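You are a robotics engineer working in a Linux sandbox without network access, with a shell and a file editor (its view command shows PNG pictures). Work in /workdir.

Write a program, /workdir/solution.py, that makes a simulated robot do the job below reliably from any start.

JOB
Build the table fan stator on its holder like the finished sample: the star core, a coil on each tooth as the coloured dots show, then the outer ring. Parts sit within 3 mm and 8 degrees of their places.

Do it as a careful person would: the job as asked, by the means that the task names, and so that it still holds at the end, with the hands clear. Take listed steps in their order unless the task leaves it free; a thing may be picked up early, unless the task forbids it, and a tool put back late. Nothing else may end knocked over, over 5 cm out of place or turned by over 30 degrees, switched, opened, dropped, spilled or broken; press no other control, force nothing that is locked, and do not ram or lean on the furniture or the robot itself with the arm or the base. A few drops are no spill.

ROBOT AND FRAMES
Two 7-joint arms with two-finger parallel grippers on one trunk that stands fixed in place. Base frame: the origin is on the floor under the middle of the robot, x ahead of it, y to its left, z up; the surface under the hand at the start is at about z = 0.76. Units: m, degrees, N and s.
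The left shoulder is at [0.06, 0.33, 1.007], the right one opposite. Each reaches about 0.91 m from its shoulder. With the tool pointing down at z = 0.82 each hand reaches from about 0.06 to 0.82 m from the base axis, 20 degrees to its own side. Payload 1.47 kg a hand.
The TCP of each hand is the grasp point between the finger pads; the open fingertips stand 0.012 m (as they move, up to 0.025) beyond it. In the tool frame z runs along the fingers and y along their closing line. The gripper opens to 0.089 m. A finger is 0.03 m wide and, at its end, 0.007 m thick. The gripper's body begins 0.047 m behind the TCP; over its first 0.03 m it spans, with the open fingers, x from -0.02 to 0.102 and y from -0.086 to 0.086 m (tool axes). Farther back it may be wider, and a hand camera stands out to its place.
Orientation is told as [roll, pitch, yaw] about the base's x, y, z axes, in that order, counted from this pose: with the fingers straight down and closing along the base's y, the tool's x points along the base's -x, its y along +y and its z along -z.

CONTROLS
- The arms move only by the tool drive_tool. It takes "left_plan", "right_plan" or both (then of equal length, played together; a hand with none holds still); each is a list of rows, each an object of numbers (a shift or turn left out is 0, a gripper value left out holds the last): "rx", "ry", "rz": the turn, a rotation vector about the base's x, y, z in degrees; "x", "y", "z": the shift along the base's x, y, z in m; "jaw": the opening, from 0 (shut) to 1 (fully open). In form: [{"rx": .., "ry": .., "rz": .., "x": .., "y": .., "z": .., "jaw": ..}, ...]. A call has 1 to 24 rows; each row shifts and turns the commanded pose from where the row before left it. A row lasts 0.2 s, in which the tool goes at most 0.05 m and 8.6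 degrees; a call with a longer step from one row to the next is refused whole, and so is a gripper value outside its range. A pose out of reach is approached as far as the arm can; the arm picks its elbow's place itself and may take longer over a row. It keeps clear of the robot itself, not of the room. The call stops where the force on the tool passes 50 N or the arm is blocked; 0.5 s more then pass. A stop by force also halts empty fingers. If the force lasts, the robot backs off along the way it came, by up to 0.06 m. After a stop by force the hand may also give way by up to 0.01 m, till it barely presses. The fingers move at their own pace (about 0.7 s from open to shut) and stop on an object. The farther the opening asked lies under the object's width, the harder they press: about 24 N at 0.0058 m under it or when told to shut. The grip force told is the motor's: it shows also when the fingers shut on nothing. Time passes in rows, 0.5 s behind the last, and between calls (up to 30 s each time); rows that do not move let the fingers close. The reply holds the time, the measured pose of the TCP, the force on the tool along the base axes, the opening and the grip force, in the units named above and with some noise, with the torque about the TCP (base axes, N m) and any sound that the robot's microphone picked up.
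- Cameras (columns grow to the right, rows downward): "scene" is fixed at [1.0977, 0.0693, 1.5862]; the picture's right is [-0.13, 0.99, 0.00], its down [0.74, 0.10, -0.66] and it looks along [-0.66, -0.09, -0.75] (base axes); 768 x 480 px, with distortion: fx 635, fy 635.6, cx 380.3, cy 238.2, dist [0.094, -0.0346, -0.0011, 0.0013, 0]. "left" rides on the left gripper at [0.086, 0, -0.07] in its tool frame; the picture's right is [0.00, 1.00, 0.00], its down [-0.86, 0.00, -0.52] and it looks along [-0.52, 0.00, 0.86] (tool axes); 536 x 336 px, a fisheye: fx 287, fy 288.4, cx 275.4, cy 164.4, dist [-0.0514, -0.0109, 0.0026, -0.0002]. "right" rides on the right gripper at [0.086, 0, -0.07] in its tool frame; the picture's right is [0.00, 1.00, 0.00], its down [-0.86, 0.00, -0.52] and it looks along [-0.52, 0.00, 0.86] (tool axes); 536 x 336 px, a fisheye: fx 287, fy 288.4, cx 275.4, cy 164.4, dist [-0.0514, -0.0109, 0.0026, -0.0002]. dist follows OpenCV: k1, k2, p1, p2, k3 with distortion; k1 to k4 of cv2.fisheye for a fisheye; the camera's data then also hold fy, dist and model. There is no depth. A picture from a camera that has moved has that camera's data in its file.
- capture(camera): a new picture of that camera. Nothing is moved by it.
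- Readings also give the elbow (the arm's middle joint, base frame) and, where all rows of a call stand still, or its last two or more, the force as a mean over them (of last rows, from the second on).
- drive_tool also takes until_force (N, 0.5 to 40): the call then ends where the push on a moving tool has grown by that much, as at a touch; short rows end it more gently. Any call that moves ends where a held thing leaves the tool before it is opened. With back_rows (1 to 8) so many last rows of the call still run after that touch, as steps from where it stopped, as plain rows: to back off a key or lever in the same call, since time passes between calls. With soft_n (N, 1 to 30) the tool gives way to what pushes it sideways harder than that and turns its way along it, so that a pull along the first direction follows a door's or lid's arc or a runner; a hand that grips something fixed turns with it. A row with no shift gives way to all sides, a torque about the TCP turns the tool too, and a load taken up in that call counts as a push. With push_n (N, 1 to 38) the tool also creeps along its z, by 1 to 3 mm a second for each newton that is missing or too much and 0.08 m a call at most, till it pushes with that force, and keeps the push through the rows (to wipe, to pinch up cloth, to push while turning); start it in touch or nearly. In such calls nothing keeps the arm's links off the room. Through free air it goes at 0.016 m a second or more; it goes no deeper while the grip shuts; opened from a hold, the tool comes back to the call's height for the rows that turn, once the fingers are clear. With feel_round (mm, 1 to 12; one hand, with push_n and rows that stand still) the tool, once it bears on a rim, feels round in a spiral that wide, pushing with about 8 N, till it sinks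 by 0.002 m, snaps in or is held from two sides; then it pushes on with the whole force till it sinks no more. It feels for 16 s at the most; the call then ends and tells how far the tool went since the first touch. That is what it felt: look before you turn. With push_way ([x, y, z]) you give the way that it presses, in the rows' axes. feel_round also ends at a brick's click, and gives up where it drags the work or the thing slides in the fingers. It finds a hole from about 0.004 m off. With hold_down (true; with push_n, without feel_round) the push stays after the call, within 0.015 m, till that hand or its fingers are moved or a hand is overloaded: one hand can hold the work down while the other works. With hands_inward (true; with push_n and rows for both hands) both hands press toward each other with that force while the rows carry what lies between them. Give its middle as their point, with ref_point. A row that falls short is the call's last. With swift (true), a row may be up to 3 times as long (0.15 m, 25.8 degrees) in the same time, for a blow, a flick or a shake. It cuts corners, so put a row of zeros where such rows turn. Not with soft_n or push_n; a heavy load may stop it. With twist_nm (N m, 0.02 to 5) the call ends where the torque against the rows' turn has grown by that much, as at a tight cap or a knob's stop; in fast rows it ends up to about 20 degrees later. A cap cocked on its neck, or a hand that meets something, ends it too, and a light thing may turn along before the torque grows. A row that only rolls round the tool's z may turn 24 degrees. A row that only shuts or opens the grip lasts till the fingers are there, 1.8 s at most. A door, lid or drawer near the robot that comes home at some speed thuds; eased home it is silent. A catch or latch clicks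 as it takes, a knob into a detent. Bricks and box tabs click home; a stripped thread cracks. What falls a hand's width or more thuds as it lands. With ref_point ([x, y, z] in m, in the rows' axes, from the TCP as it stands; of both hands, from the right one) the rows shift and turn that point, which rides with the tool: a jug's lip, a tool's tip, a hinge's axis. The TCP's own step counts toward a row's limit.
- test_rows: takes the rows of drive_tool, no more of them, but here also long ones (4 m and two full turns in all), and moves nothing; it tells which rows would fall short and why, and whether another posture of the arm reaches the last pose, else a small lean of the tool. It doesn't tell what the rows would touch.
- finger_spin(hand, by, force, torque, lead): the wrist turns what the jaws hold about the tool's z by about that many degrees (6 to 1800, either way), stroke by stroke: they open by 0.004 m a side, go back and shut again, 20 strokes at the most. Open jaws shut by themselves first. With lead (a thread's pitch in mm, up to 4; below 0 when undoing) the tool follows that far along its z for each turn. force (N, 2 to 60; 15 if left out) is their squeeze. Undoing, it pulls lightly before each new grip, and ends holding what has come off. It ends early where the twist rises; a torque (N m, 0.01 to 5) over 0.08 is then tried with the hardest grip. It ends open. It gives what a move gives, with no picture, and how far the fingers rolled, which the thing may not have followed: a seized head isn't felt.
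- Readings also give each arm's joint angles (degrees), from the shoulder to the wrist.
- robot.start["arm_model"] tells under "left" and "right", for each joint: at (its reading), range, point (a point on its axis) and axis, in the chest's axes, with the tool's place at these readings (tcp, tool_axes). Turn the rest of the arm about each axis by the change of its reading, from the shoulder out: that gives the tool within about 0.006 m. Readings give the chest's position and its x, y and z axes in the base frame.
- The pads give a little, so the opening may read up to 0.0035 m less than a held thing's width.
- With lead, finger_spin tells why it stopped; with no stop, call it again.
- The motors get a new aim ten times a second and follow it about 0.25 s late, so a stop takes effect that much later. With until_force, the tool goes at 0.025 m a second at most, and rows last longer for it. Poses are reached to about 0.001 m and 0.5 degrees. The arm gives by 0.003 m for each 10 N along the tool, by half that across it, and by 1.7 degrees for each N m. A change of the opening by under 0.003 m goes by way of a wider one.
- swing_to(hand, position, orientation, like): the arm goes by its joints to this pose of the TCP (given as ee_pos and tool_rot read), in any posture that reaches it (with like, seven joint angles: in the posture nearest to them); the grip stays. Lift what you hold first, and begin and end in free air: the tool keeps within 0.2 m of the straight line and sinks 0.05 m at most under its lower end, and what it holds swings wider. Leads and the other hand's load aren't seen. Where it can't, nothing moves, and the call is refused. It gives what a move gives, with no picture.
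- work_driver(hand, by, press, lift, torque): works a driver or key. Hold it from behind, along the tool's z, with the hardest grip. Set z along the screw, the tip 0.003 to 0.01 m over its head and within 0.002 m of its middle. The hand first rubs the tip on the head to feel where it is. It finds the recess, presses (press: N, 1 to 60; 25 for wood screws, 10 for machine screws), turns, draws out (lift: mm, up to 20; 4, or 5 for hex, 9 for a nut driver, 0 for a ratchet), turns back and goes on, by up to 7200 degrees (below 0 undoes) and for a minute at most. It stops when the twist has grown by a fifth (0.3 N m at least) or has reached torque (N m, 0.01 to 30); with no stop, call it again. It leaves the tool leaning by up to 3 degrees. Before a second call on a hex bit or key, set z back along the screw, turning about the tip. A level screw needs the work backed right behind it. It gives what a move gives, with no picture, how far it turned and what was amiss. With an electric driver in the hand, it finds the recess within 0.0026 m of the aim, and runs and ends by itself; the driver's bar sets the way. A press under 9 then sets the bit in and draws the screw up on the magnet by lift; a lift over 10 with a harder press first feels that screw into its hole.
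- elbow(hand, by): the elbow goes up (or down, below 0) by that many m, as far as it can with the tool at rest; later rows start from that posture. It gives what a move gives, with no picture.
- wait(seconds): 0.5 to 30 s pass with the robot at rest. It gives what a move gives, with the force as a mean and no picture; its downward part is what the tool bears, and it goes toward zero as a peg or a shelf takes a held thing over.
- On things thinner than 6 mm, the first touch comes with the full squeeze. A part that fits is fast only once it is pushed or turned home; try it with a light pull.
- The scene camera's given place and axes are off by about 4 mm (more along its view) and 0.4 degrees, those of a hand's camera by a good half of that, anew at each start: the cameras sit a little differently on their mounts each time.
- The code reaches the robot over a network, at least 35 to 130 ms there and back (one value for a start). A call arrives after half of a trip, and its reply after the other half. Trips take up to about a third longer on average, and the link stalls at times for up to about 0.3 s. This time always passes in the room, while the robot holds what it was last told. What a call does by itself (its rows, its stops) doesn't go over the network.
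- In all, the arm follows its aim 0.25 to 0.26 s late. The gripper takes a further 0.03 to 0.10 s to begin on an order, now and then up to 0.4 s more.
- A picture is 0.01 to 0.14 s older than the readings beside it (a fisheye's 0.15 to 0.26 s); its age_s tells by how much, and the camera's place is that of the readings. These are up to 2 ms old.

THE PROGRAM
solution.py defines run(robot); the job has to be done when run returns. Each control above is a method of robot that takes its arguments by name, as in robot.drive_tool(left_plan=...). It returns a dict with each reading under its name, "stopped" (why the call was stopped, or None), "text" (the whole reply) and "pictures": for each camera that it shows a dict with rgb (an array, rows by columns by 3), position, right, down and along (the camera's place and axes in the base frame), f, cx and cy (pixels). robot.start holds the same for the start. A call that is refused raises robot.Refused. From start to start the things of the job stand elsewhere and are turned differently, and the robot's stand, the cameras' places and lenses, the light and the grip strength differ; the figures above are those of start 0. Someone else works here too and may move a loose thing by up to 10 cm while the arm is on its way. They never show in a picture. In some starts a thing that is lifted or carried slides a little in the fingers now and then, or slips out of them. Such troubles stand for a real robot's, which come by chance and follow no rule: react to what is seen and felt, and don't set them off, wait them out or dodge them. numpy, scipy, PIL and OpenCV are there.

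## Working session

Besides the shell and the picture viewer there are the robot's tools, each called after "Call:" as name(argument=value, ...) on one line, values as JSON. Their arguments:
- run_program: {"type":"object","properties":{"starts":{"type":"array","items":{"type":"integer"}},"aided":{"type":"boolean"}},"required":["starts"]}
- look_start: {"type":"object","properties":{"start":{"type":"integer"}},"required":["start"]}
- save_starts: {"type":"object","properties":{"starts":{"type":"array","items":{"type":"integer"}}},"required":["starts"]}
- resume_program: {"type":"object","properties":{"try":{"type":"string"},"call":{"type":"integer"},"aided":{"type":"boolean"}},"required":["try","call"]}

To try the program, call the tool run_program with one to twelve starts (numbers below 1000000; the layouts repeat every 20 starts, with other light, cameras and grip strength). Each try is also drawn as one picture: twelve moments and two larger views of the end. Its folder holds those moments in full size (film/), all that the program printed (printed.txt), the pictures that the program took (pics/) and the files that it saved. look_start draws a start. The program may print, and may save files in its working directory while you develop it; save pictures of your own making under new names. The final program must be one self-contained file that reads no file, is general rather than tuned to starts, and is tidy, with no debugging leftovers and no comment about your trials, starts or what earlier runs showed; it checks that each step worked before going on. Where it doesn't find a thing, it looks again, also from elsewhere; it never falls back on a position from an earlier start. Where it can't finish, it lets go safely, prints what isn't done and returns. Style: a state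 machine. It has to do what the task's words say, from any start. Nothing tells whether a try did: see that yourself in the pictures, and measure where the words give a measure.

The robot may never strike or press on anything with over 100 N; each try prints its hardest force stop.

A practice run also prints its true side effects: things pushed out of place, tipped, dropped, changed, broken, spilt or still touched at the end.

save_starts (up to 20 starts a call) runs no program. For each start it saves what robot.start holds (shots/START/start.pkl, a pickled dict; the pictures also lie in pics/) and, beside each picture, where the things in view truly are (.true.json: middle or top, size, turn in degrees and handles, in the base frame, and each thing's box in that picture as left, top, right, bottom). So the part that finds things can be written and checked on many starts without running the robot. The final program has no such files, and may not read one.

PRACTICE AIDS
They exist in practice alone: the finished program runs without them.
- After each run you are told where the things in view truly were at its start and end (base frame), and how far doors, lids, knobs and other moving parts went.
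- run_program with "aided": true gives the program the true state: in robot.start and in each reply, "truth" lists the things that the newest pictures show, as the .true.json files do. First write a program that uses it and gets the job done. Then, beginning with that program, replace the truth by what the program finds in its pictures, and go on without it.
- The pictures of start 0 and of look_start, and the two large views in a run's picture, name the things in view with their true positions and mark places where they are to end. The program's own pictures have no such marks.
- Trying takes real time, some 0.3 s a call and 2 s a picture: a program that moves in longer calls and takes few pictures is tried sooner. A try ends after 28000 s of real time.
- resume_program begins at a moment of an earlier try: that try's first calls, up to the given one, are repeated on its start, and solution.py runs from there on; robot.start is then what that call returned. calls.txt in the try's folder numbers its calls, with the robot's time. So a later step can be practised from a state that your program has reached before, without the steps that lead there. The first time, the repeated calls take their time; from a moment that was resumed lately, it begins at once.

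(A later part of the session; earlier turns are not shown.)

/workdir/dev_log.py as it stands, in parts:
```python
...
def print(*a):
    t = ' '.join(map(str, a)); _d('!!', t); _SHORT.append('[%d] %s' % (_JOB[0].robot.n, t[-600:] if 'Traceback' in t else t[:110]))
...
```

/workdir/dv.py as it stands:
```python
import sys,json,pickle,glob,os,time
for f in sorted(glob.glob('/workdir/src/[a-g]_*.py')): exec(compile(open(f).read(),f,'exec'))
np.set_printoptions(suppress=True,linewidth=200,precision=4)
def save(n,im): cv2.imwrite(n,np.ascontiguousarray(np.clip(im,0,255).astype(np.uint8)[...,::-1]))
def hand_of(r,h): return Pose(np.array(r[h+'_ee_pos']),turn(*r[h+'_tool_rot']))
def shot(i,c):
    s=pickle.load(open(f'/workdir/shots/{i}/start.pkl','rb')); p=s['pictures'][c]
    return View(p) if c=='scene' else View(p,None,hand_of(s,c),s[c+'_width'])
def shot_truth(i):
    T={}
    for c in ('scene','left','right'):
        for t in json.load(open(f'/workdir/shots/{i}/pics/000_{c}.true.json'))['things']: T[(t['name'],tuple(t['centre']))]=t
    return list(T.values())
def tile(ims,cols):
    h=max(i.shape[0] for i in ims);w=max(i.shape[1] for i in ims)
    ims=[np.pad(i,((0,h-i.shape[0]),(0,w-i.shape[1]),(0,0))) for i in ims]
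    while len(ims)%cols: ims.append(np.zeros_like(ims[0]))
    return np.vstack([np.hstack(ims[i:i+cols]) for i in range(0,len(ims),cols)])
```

```bash
cd /workdir && ls runs/025_start101 runs/025_start101/pics | head -20; cat > chk.py <<'E'
import sys,numpy as np
# rows: start, holder x y (mm), then core, 4 blue, 4 yellow, ring as x y z yaw
for line in sys.stdin:
    v=np.array(line.split(),float); s,c,p=v[0],v[1:3],v[3:].reshape(10,4); d=p[:,:2]-c
    b=np.round(np.degrees(np.arctan2(d[1:9,1],d[1:9,0]))/45)*45
    goal=np.zeros((10,2)); goal[1:9]=42.3*np.c_[np.cos(np.radians(b)),np.sin(np.radians(b))]
    e=np.linalg.norm(np.c_[d-goal,p[:,2]-786.2],axis=1)
    a=np.abs((p[:,3]+22.5)%45-22.5); a[1:9]=np.abs((p[1:9,3]-b+90)%180-90)
    print(int(s),'worst %.1f mm %.0f deg'%(e.max(),a.max()),'teeth',len(set(b%360)),'blue on axes',all(b[:4]%90==0) and all(b[4:]%90==45))
E
python3 chk.py <<'E'
100 590 0 589 1 786 -91 633 0 786 180 589 -42 786 -90 547 1 786 -1 590 43 786 -91 621 31 786 -135 560 32 786 -48 559 -29 786 -136 619 -30 786 134 589 1 786 -93
101 590 0 590 0 786 -135 547 0 786 0 590 43 786 -90 633 0 786 0 590 -43 786 90 560 -30 786 -135 620 -30 786 135 621 31 786 -135 559 31 786 135 590 0 786 -44
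102 590 50 590 50 786 -135 590 8 786 -90 590 93 786 90 633 50 786 0 547 50 786 -180 620 81 786 -135 560 19 786 45 559 80 786 135 620 20 786 135 589 50 786 -134
103 590 -50 591 -50 786 -135 548 -50 786 180 633 -51 786 180 590 -7 786 90 590 -93 786 -90 620 -81 786 135 560 -19 786 135 621 -20 786 44 559 -80 786 -135 591 -50 786 -45
104 440 50 440 49 786 90 440 7 786 90 483 49 786 180 398 50 786 -1 440 93 786 -91 411 80 786 -45 410 19 786 -135 471 19 786 -45 470 80 786 -135 441 49 786 -91
105 590 -50 590 -50 786 -90 632 -50 786 0 590 -93 786 -90 547 -50 786 180 589 -7 786 -90 560 -80 786 -136 620 -80 786 135 559 -20 786 135 620 -19 786 45 590 -50 786 -90
106 590 100 589 100 786 -45 632 100 786 180 590 144 786 -90 547 101 786 0 589 57 786 -90 620 130 786 -135 559 70 786 -135 559 131 786 -45 620 70 786 135 589 101 786 180
107 490 -50 490 -50 786 -180 447 -50 786 180 490 -7 786 90 490 -92 786 90 533 -50 786 0 521 -19 786 45 460 -80 786 -135 460 -19 786 135 521 -80 786 -45 490 -50 786 -90
108 540 -100 540 -100 786 -180 583 -100 786 0 497 -100 786 179 540 -142 786 90 540 -57 786 90 510 -130 786 45 570 -70 786 45 570 -130 786 135 510 -70 786 135 540 -100 786 -91
109 440 100 440 100 786 -135 440 57 786 -90 483 100 786 180 397 100 786 -180 440 143 786 -90 410 70 786 45 410 130 786 -45 470 69 786 -45 471 130 786 -135 440 100 786 -90
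E
cat > ends.py <<'E'
from dv import *
ims=[]
for d in sorted(glob.glob(f'/workdir/runs/{sys.argv[1]}_start*')):
    f=sorted(glob.glob(d+'/pics/*.png'))[-2]; im=cv2.imread(f)[...,::-1]
    im=cv2.resize((255*(im[:260,145:405]/255.)**0.75).astype(np.uint8),(320,320)); cv2.putText(im,d.split('_')[-1],(3,14),0,0.5,(255,0,0),2); ims.append(im)
save('/workdir/v/a.png',np.vstack([np.hstack(ims[i:i+5]) for i in range(0,len(ims),5)]))
E
python3 ends.py 025
```

```text
runs/025_start101:
calls.txt
film
film.png
pics
printed.txt
solution.py

runs/025_start101/pics:
000_left.json
000_left.png
000_right.json
000_right.png
000_scene.json
000_scene.png
008_right.json
008_right.png
013_right.json
013_right.png
018_right.json
100 worst 2.1 mm 3 deg teeth 8 blue on axes True
101 worst 1.6 mm 1 deg teeth 8 blue on axes True
102 worst 1.1 mm 1 deg teeth 8 blue on axes True
103 worst 1.2 mm 1 deg teeth 8 blue on axes True
104 worst 1.6 mm 1 deg teeth 8 blue on axes True
105 worst 1.2 mm 1 deg teeth 8 blue on axes True
106 worst 1.7 mm 0 deg teeth 8 blue on axes True
107 worst 1.6 mm 0 deg teeth 8 blue on axes True
108 worst 0.7 mm 1 deg teeth 8 blue on axes True
109 worst 1.1 mm 0 deg teeth 8 blue on axes True
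```

View /workdir/v/a.png

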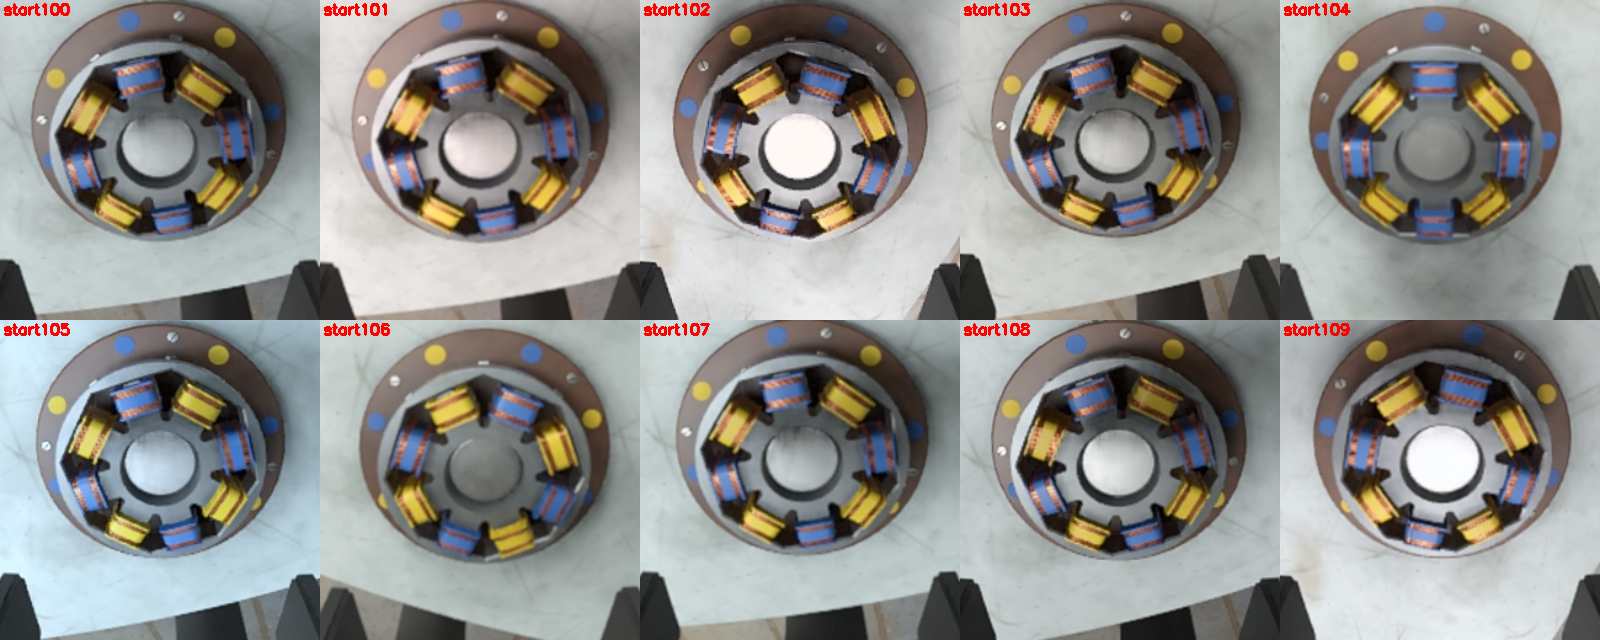

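Call:
run_program(starts=[110,111,112,113,114,115,116,117,118,119])

```text
start 110: the program ran to its end; ended at 722 s after 526 calls; force stops 0; side effects: none; picture: runs/026_start110/film.png
truly, at the start (base frame, m): star core middle [0.608, 0.131, 0.77], turned 73.0 degrees; blue coil middle [0.495, 0.11, 0.776], turned 58.0 degrees; blue coil middle [0.51, 0.068, 0.776], turned -173.0 degrees; blue coil middle [0.511, 0.312, 0.776], turned -53.0 degrees; blue coil middle [0.492, 0.167, 0.776], turned -98.0 degrees; yellow coil middle [0.476, -0.105, 0.776], turned 84.0 degrees; yellow coil middle [0.555, -0.346, 0.776], turned -120.0 degrees; yellow coil middle [0.471, -0.153, 0.776], turned 137.0 degrees; yellow coil middle [0.626, -0.413, 0.776], turned 147.0 degrees; outer ring middle [0.583, -0.231, 0.77], turned 66.0 degrees; finished sample stator middle [0.624, 0.275, 0.79], turned -89.0 degrees
truly, at the end (base frame, m): star core middle [0.59, -0.049, 0.786], turned 46.0 degrees; blue coil middle [0.633, -0.049, 0.786], turned 1.0 degrees; blue coil middle [0.547, -0.05, 0.786], turned -180.0 degrees; blue coil middle [0.59, -0.006, 0.786], turned -90.0 degrees; blue coil middle [0.59, -0.092, 0.786], turned -89.0 degrees; yellow coil middle [0.62, -0.019, 0.786], turned 46.0 degrees; yellow coil middle [0.559, -0.019, 0.786], turned -45.0 degrees; yellow coil middle [0.621, -0.08, 0.786], turned 136.0 degrees; yellow coil middle [0.56, -0.08, 0.786], turned -134.0 degrees; outer ring middle [0.59, -0.049, 0.786], turned 91.0 degrees; finished sample stator middle [0.624, 0.275, 0.79], turned -89.0 degrees
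carry: the part slipped out of the fingers
The stator is built.

start 111: the program ran to its end; ended at 505 s after 375 calls; force stops 0; side effects: none; picture: runs/026_start111/film.png
truly, at the start (base frame, m): star core middle [0.594, 0.034, 0.77], turned -27.0 degrees; blue coil middle [0.4, 0.23, 0.776], turned -105.0 degrees; blue coil middle [0.578, -0.138, 0.776], turned 13.0 degrees; blue coil middle [0.484, 0.06, 0.776], turned -163.0 degrees; blue coil middle [0.392, 0.108, 0.776], turned -140.0 degrees; yellow coil middle [0.409, -0.154, 0.776], turned -30.0 degrees; yellow coil middle [0.355, -0.121, 0.776], turned -60.0 degrees; yellow coil middle [0.456, -0.411, 0.776], turned 116.0 degrees; yellow coil middle [0.388, 0.068, 0.776], turned 74.0 degrees; outer ring middle [0.478, -0.265, 0.77], turned 157.0 degrees; finished sample stator middle [0.524, 0.275, 0.79], turned -90.0 degrees; parts tray middle [0.7, 0.25, 0.772], turned 90.0 degrees; plastic tub middle [0.75, 0.04, 0.803], turned 90.0 degrees; oil can middle [0.655, -0.34, 0.853], turned 110.0 degrees
truly, at the end (base frame, m): star core middle [0.49, -0.049, 0.786], turned -45.0 degrees; blue coil middle [0.447, -0.05, 0.786], turned -179.0 degrees; blue coil middle [0.491, -0.092, 0.786], turned 91.0 degrees; blue coil middle [0.533, -0.049, 0.786], turned -180.0 degrees; blue coil middle [0.49, -0.006, 0.786], turned -89.0 degrees; yellow coil middle [0.46, -0.08, 0.786], turned 45.0 degrees; yellow coil middle [0.46, -0.019, 0.786], turned -45.0 degrees; yellow coil middle [0.521, -0.079, 0.786], turned 136.0 degrees; yellow coil middle [0.52, -0.019, 0.786], turned 45.0 degrees; outer ring middle [0.491, -0.049, 0.786], turned -180.0 degrees; finished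 sample stator middle [0.524, 0.275, 0.79], turned -90.0 degrees; oil can middle [0.655, -0.34, 0.853], turned 110.0 degrees
The stator is built.

start 112: the program ran to its end; ended at 655 s after 476 calls; force stops 0; side effects: none; picture: runs/026_start112/film.png
truly, at the start (base frame, m): star core middle [0.55, 0.276, 0.77], turned 174.0 degrees; blue coil middle [0.412, 0.159, 0.776], turned 116.0 degrees; blue coil middle [0.446, 0.451, 0.776], turned 36.0 degrees; blue coil middle [0.431, 0.106, 0.776], turned -161.0 degrees; blue coil middle [0.436, 0.392, 0.776], turned 31.0 degrees; yellow coil middle [0.426, 0.335, 0.776], turned -137.0 degrees; yellow coil middle [0.541, -0.207, 0.776], turned -57.0 degrees; yellow coil middle [0.422, 0.055, 0.776], turned -6.0 degrees; yellow coil middle [0.429, -0.201, 0.776], turned 120.0 degrees; outer ring middle [0.526, -0.085, 0.77], turned 4.0 degrees; finished sample stator middle [0.579, 0.432, 0.79], turned -90.0 degrees; parts tray middle [0.75, 0.4, 0.772], turned 90.0 degrees; oil can middle [0.705, -0.19, 0.853], turned 110.0 degrees
truly, at the end (base frame, m): star core middle [0.54, 0.1, 0.786], turned 180.0 degrees; blue coil middle [0.54, 0.143, 0.786], turned 90.0 degrees; blue coil middle [0.583, 0.1, 0.786], turned 0.0 degrees; blue coil middle [0.541, 0.057, 0.786], turned -90.0 degrees; blue coil middle [0.498, 0.1, 0.786], turned 0.0 degrees; yellow coil middle [0.571, 0.131, 0.786], turned -135.0 degrees; yellow coil middle [0.51, 0.07, 0.786], turned 45.0 degrees; yellow coil middle [0.51, 0.13, 0.786], turned -45.0 degrees; yellow coil middle [0.571, 0.07, 0.786], turned 135.0 degrees; outer ring middle [0.54, 0.1, 0.786], turned 0.0 degrees; finished sample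 stator middle [0.579, 0.432, 0.79], turned -90.0 degrees
The stator is built.

start 113: the program ran to its end; ended at 522 s after 381 calls; force stops 0; side effects: none; picture: runs/026_start113/film.png
truly, at the start (base frame, m): star core middle [0.499, 0.183, 0.77], turned 85.0 degrees; blue coil middle [0.328, 0.005, 0.776], turned 38.0 degrees; blue coil middle [0.413, 0.179, 0.776], turned 162.0 degrees; blue coil middle [0.352, -0.06, 0.776], turned -74.0 degrees; blue coil middle [0.369, 0.1, 0.776], turned -69.0 degrees; yellow coil middle [0.394, -0.114, 0.776], turned -149.0 degrees; yellow coil middle [0.529, 0.089, 0.776], turned 75.0 degrees; yellow coil middle [0.459, -0.124, 0.776], turned 85.0 degrees; yellow coil middle [0.388, -0.35, 0.776], turned -7.0 degrees; outer ring middle [0.465, -0.232, 0.77], turned -88.0 degrees; finished sample stator middle [0.474, 0.325, 0.79], turned -90.0 degrees; oil can middle [0.605, -0.29, 0.853], turned 110.0 degrees; parts tray middle [0.65, 0.3, 0.772], turned 90.0 degrees
truly, at the end (base frame, m): star core middle [0.44, 0.001, 0.786], turned 46.0 degrees; blue coil middle [0.397, 0.001, 0.786], turned 1.0 degrees; blue coil middle [0.483, 0.001, 0.786], turned -179.0 degrees; blue coil middle [0.441, -0.043, 0.786], turned -89.0 degrees; blue coil middle [0.44, 0.044, 0.786], turned -89.0 degrees; yellow coil middle [0.409, 0.031, 0.786], turned -45.0 degrees; yellow coil middle [0.47, 0.031, 0.786], turned 45.0 degrees; yellow coil middle [0.47, -0.029, 0.786], turned -44.0 degrees; yellow coil middle [0.41, -0.03, 0.786], turned 46.0 degrees; outer ring middle [0.44, 0.001, 0.786], turned -44.0 degrees; finished sample stator middle [0.474, 0.325, 0.79], turned -90.0 degrees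; oil can middle [0.605, -0.29, 0.853], turned 110.0 degrees; parts tray middle [0.65, 0.3, 0.772], turned 90.0 degrees
The stator is built.

start 114: the program ran to its end; ended at 543 s after 388 calls; force stops 0; side effects: none; picture: runs/026_start114/film.png
truly, at the start (base frame, m): star core middle [0.687, 0.041, 0.77], turned 112.0 degrees; blue coil middle [0.557, 0.248, 0.776], turned -37.0 degrees; blue coil middle [0.517, 0.15, 0.776], turned 175.0 degrees; blue coil middle [0.512, -0.25, 0.776], turned -62.0 degrees; blue coil middle [0.547, 0.085, 0.776], turned 104.0 degrees; yellow coil middle [0.57, 0.036, 0.776], turned 49.0 degrees; yellow coil middle [0.518, -0.079, 0.776], turned -173.0 degrees; yellow coil middle [0.575, -0.208, 0.776], turned 85.0 degrees; yellow coil middle [0.56, -0.411, 0.776], turned -150.0 degrees; outer ring middle [0.647, -0.309, 0.77], turned -92.0 degrees; finished sample stator middle [0.674, 0.225, 0.79], turned -90.0 degrees
truly, at the end (base frame, m): star core middle [0.64, -0.1, 0.786], turned 91.0 degrees; blue coil middle [0.639, -0.057, 0.786], turned -89.0 degrees; blue coil middle [0.597, -0.101, 0.786], turned -179.0 degrees; blue coil middle [0.64, -0.143, 0.786], turned -90.0 degrees; blue coil middle [0.683, -0.1, 0.786], turned -179.0 degrees; yellow coil middle [0.67, -0.07, 0.786], turned -135.0 degrees; yellow coil middle [0.61, -0.071, 0.786], turned 136.0 degrees; yellow coil middle [0.671, -0.131, 0.786], turned 136.0 degrees; yellow coil middle [0.61, -0.131, 0.786], turned -135.0 degrees; outer ring middle [0.641, -0.101, 0.786], turned -89.0 degrees
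The stator is built.

start 115: the program ran to its end; ended at 551 s after 396 calls; force stops 0; side effects: none; picture: runs/026_start115/film.png
truly, at the start (base frame, m): star core middle [0.615, 0.265, 0.77], turned -88.0 degrees; blue coil middle [0.481, 0.296, 0.776], turned 5.0 degrees; blue coil middle [0.48, 0.018, 0.776], turned 87.0 degrees; blue coil middle [0.505, 0.348, 0.776], turned -143.0 degrees; blue coil middle [0.484, 0.397, 0.776], turned -79.0 degrees; yellow coil middle [0.679, 0.004, 0.776], turned -138.0 degrees; yellow coil middle [0.497, -0.167, 0.776], turned 25.0 degrees; yellow coil middle [0.485, 0.065, 0.776], turned 110.0 degrees; yellow coil middle [0.692, 0.065, 0.776], turned 32.0 degrees; outer ring middle [0.609, -0.107, 0.77], turned -101.0 degrees; oil can middle [0.755, -0.19, 0.853], turned 110.0 degrees; finished sample stator middle [0.624, 0.425, 0.79], turned -90.0 degrees
truly, at the end (base frame, m): star core middle [0.59, 0.1, 0.786], turned -90.0 degrees; blue coil middle [0.547, 0.1, 0.786], turned 0.0 degrees; blue coil middle [0.59, 0.058, 0.786], turned 90.0 degrees; blue coil middle [0.633, 0.1, 0.786], turned 180.0 degrees; blue coil middle [0.59, 0.143, 0.786], turned -90.0 degrees; yellow coil middle [0.62, 0.13, 0.786], turned -135.0 degrees; yellow coil middle [0.559, 0.07, 0.786], turned 45.0 degrees; yellow coil middle [0.56, 0.131, 0.786], turned 134.0 degrees; yellow coil middle [0.62, 0.069, 0.786], turned 134.0 degrees; outer ring middle [0.59, 0.1, 0.786], turned -90.0 degrees; finished sample stator middle [0.624, 0.425, 0.79], turned -90.0 degrees
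The stator is built.

start 116: the program ran to its end; ended at 693 s after 473 calls; force stops 0; side effects: none; picture: runs/026_start116/film.png
truly, at the start (base frame, m): star core middle [0.644, 0.223, 0.77], turned -77.0 degrees; blue coil middle [0.489, 0.345, 0.776], turned -113.0 degrees; blue coil middle [0.476, 0.06, 0.776], turned 50.0 degrees; blue coil middle [0.484, 0.384, 0.776], turned 69.0 degrees; blue coil middle [0.477, 0.251, 0.776], turned 158.0 degrees; yellow coil middle [0.512, -0.055, 0.776], turned 97.0 degrees; yellow coil middle [0.5, 0.181, 0.776], turned 165.0 degrees; yellow coil middle [0.49, -0.305, 0.776], turned 148.0 degrees; yellow coil middle [0.612, -0.305, 0.776], turned -34.0 degrees; outer ring middle [0.581, -0.165, 0.77], turned 6.0 degrees
truly, at the end (base frame, m): star core middle [0.59, 0.051, 0.786], turned -90.0 degrees; blue coil middle [0.547, 0.051, 0.786], turned 180.0 degrees; blue coil middle [0.591, 0.008, 0.786], turned 90.0 degrees; blue coil middle [0.633, 0.051, 0.786], turned 0.0 degrees; blue coil middle [0.59, 0.094, 0.786], turned 90.0 degrees; yellow coil middle [0.62, 0.081, 0.786], turned 45.0 degrees; yellow coil middle [0.56, 0.082, 0.786], turned 136.0 degrees; yellow coil middle [0.621, 0.02, 0.786], turned 135.0 degrees; yellow coil middle [0.56, 0.021, 0.786], turned 45.0 degrees; outer ring middle [0.59, 0.051, 0.786], turned 45.0 degrees; finished sample stator middle [0.624, 0.375, 0.79], turned -90.0 degrees
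The stator is built.

start 117: the program ran to its end; ended at 618 s after 423 calls; force stops 0; side effects: none; picture: runs/026_start117/film.png
truly, at the start (base frame, m): star core middle [0.543, 0.209, 0.77], turned 177.0 degrees; blue coil middle [0.394, 0.287, 0.776], turned -157.0 degrees; blue coil middle [0.379, 0.083, 0.776], turned 143.0 degrees; blue coil middle [0.427, 0.169, 0.776], turned 62.0 degrees; blue coil middle [0.388, 0.383, 0.776], turned 169.0 degrees; yellow coil middle [0.369, -0.05, 0.776], turned -121.0 degrees; yellow coil middle [0.562, 0.124, 0.776], turned -172.0 degrees; yellow coil middle [0.379, -0.293, 0.776], turned -109.0 degrees; yellow coil middle [0.523, -0.264, 0.776], turned 123.0 degrees; outer ring middle [0.484, -0.142, 0.77], turned -19.0 degrees; finished sample stator middle [0.524, 0.375, 0.79], turned -90.0 degrees; oil can middle [0.655, -0.24, 0.853], turned 110.0 degrees
truly, at the end (base frame, m): star core middle [0.49, 0.05, 0.786], turned 179.0 degrees; blue coil middle [0.446, 0.05, 0.786], turned 179.0 degrees; blue coil middle [0.532, 0.05, 0.786], turned 180.0 degrees; blue coil middle [0.489, 0.008, 0.786], turned 90.0 degrees; blue coil middle [0.49, 0.093, 0.786], turned 90.0 degrees; yellow coil middle [0.459, 0.02, 0.786], turned -135.0 degrees; yellow coil middle [0.52, 0.081, 0.786], turned 45.0 degrees; yellow coil middle [0.52, 0.019, 0.786], turned -45.0 degrees; yellow coil middle [0.459, 0.081, 0.786], turned 135.0 degrees; outer ring middle [0.489, 0.05, 0.786], turned -1.0 degrees; finished sample stator middle [0.524, 0.375, 0.79], turned -90.0 degrees
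The stator is built.

start 118: the program ran to its end; ended at 724 s after 517 calls; force stops 0; side effects: none; picture: runs/026_start118/film.png
truly, at the start (base frame, m): star core middle [0.634, 0.114, 0.77], turned -76.0 degrees; blue coil middle [0.508, 0.054, 0.776], turned -125.0 degrees; blue coil middle [0.473, -0.053, 0.776], turned -68.0 degrees; blue coil middle [0.486, -0.101, 0.776], turned 7.0 degrees; blue coil middle [0.509, 0.172, 0.776], turned 34.0 degrees; yellow coil middle [0.541, -0.333, 0.776], turned -17.0 degrees; yellow coil middle [0.457, -0.246, 0.776], turned -108.0 degrees; yellow coil middle [0.489, -0.316, 0.776], turned -29.0 degrees; yellow coil middle [0.686, -0.111, 0.776], turned 61.0 degrees; outer ring middle [0.59, -0.23, 0.77], turned -103.0 degrees; finished sample stator middle [0.624, 0.269, 0.79], turned -90.0 degrees
truly, at the end (base frame, m): star core middle [0.591, -0.05, 0.786], turned -90.0 degrees; blue coil middle [0.633, -0.05, 0.786], turned 0.0 degrees; blue coil middle [0.591, -0.093, 0.786], turned -90.0 degrees; blue coil middle [0.548, -0.05, 0.786], turned 0.0 degrees; blue coil middle [0.591, -0.007, 0.786], turned 90.0 degrees; yellow coil middle [0.621, -0.02, 0.786], turned -135.0 degrees; yellow coil middle [0.56, -0.08, 0.786], turned -135.0 degrees; yellow coil middle [0.56, -0.02, 0.786], turned -45.0 degrees; yellow coil middle [0.621, -0.081, 0.786], turned 135.0 degrees; outer ring middle [0.591, -0.05, 0.786], turned -91.0 degrees; finished sample stator middle [0.624, 0.269, 0.79], turned -90.0 degrees
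The stator is built.

start 119: the program ran to its end; ended at 530 s after 358 calls; force stops 0; side effects: none; picture: runs/026_start119/film.png
truly, at the start (base frame, m): star core middle [0.489, 0.082, 0.77], turned 124.0 degrees; blue coil middle [0.333, 0.12, 0.776], turned -23.0 degrees; blue coil middle [0.348, -0.167, 0.776], turned -142.0 degrees; blue coil middle [0.33, 0.285, 0.776], turned 22.0 degrees; blue coil middle [0.386, 0.09, 0.776], turned 66.0 degrees; yellow coil middle [0.345, 0.177, 0.776], turned 152.0 degrees; yellow coil middle [0.33, -0.379, 0.776], turned 2.0 degrees; yellow coil middle [0.326, -0.299, 0.776], turned 150.0 degrees; yellow coil middle [0.342, -0.215, 0.776], turned -158.0 degrees; outer ring middle [0.468, -0.236, 0.77], turned -86.0 degrees; finished sample stator middle [0.474, 0.275, 0.79], turned -90.0 degrees; oil can middle [0.605, -0.34, 0.853], turned 110.0 degrees; plastic tub middle [0.7, 0.04, 0.803], turned 90.0 degrees; parts tray middle [0.65, 0.25, 0.772], turned 90.0 degrees
truly, at the end (base frame, m): star core middle [0.44, -0.05, 0.786], turned 90.0 degrees; blue coil middle [0.397, -0.05, 0.786], turned 0.0 degrees; blue coil middle [0.439, -0.093, 0.786], turned -91.0 degrees; blue coil middle [0.482, -0.051, 0.786], turned 0.0 degrees; blue coil middle [0.44, -0.007, 0.786], turned 90.0 degrees; yellow coil middle [0.41, -0.02, 0.786], turned 135.0 degrees; yellow coil middle [0.47, -0.02, 0.786], turned 44.0 degrees; yellow coil middle [0.47, -0.081, 0.786], turned 135.0 degrees; yellow coil middle [0.409, -0.08, 0.786], turned -135.0 degrees; outer ring middle [0.439, -0.05, 0.786], turned -46.0 degrees; finished sample stator middle [0.474, 0.275, 0.79], turned -90.0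 degrees; oil can middle [0.605, -0.34, 0.853], turned 110.0 degrees
The stator is built.
```

```bash
cd /workdir && python3 chk.py <<'E'
110 590 -50 590 -49 786 46 633 -49 786 1 547 -50 786 -180 590 -6 786 -90 590 -92 786 -89 620 -19 786 46 559 -19 786 -45 621 -80 786 136 560 -80 786 -134 590 -49 786 91
111 490 -50 490 -49 786 -45 447 -50 786 -179 491 -92 786 91 533 -49 786 -180 490 -6 786 -89 460 -80 786 45 460 -19 786 -45 521 -79 786 136 520 -19 786 45 491 -49 786 -180
112 540 100 540 100 786 180 540 143 786 90 583 100 786 0 541 57 786 -90 498 100 786 0 571 131 786 -135 510 70 786 45 510 130 786 -45 571 70 786 135 540 100 786 0
113 440 0 440 1 786 46 397 1 786 1 483 1 786 -179 441 -43 786 -89 440 44 786 -89 409 31 786 -45 470 31 786 45 470 -29 786 -44 410 -30 786 46 440 1 786 -44
114 640 -100 640 -100 786 91 639 -57 786 -89 597 -101 786 -179 640 -143 786 -90 683 -100 786 -179 670 -70 786 -135 610 -71 786 136 671 -131 786 136 610 -131 786 -135 641 -101 786 -89
115 590 100 590 100 786 -90 547 100 786 0 590 58 786 90 633 100 786 180 590 143 786 -90 620 130 786 -135 559 70 786 45 560 131 786 134 620 69 786 134 590 100 786 -90
116 590 50 590 51 786 -90 547 51 786 180 591 8 786 90 633 51 786 0 590 94 786 90 620 81 786 45 560 82 786 136 621 20 786 135 560 21 786 45 590 51 786 45
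117 490 50 490 50 786 179 446 50 786 179 532 50 786 180 489 8 786 90 490 93 786 90 459 20 786 -135 520 81 786 45 520 19 786 -45 459 81 786 135 489 50 786 -1
118 590 -50 591 -50 786 -90 633 -50 786 0 591 -93 786 -90 548 -50 786 0 591 -7 786 90 621 -20 786 -135 560 -80 786 -135 560 -20 786 -45 621 -81 786 135 591 -50 786 -91
119 440 -50 440 -50 786 90 397 -50 786 0 439 -93 786 -91 482 -51 786 0 440 -7 786 90 410 -20 786 135 470 -20 786 44 470 -81 786 135 409 -80 786 -135 439 -50 786 -46
E
python3 ends.py 026; md5sum solution.py runs/025_start100/solution.py runs/026_start119/solution.py; grep -c "" runs/02[56]_*/printed.txt | grep -v ":1$"; grep -n "#" solution.py | grep -i "trial\|run \|start [0-9]\|debug\|earlier" ; tail -12 solution.py
```

```text
110 worst 1.7 mm 1 deg teeth 8 blue on axes True
111 worst 1.7 mm 1 deg teeth 8 blue on axes True
112 worst 1.6 mm 0 deg teeth 8 blue on axes True
113 worst 1.7 mm 1 deg teeth 8 blue on axes True
114 worst 1.6 mm 1 deg teeth 8 blue on axes True
115 worst 1.1 mm 1 deg teeth 8 blue on axes True
116 worst 2.1 mm 1 deg teeth 8 blue on axes True
117 worst 1.7 mm 1 deg teeth 8 blue on axes True
118 worst 1.6 mm 1 deg teeth 8 blue on axes True
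119 worst 1.2 mm 1 deg teeth 8 blue on axes True
62920165f34c7242f9184ef68812e38b  solution.py
62920165f34c7242f9184ef68812e38b  runs/025_start100/solution.py
62920165f34c7242f9184ef68812e38b  runs/026_start119/solution.py
runs/025_start101/printed.txt:5
runs/026_start110/printed.txt:2
        return State.END

    def report(self):
        bench = self.bench
        bare = 8 - len(bench.filled)
        steps = {"the star core": bench.core, f"{bare} of the coils": not bare, "the outer ring": bench.ring}
        undone = [step for step, done in steps.items() if not done]
        print("Not seated: " + ", ".join(undone) if undone else "The stator is built.")


def run(robot):
    Job(robot).run()
```

View /workdir/v/a.png

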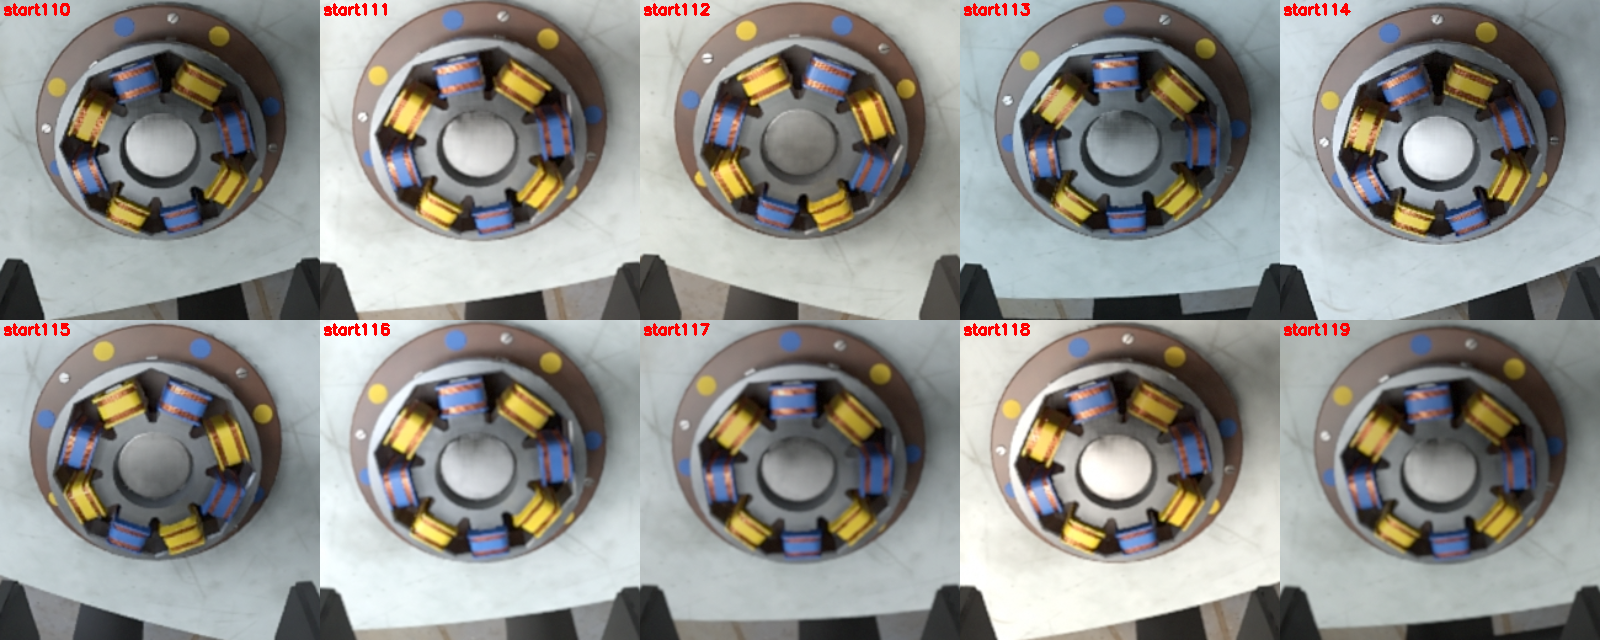

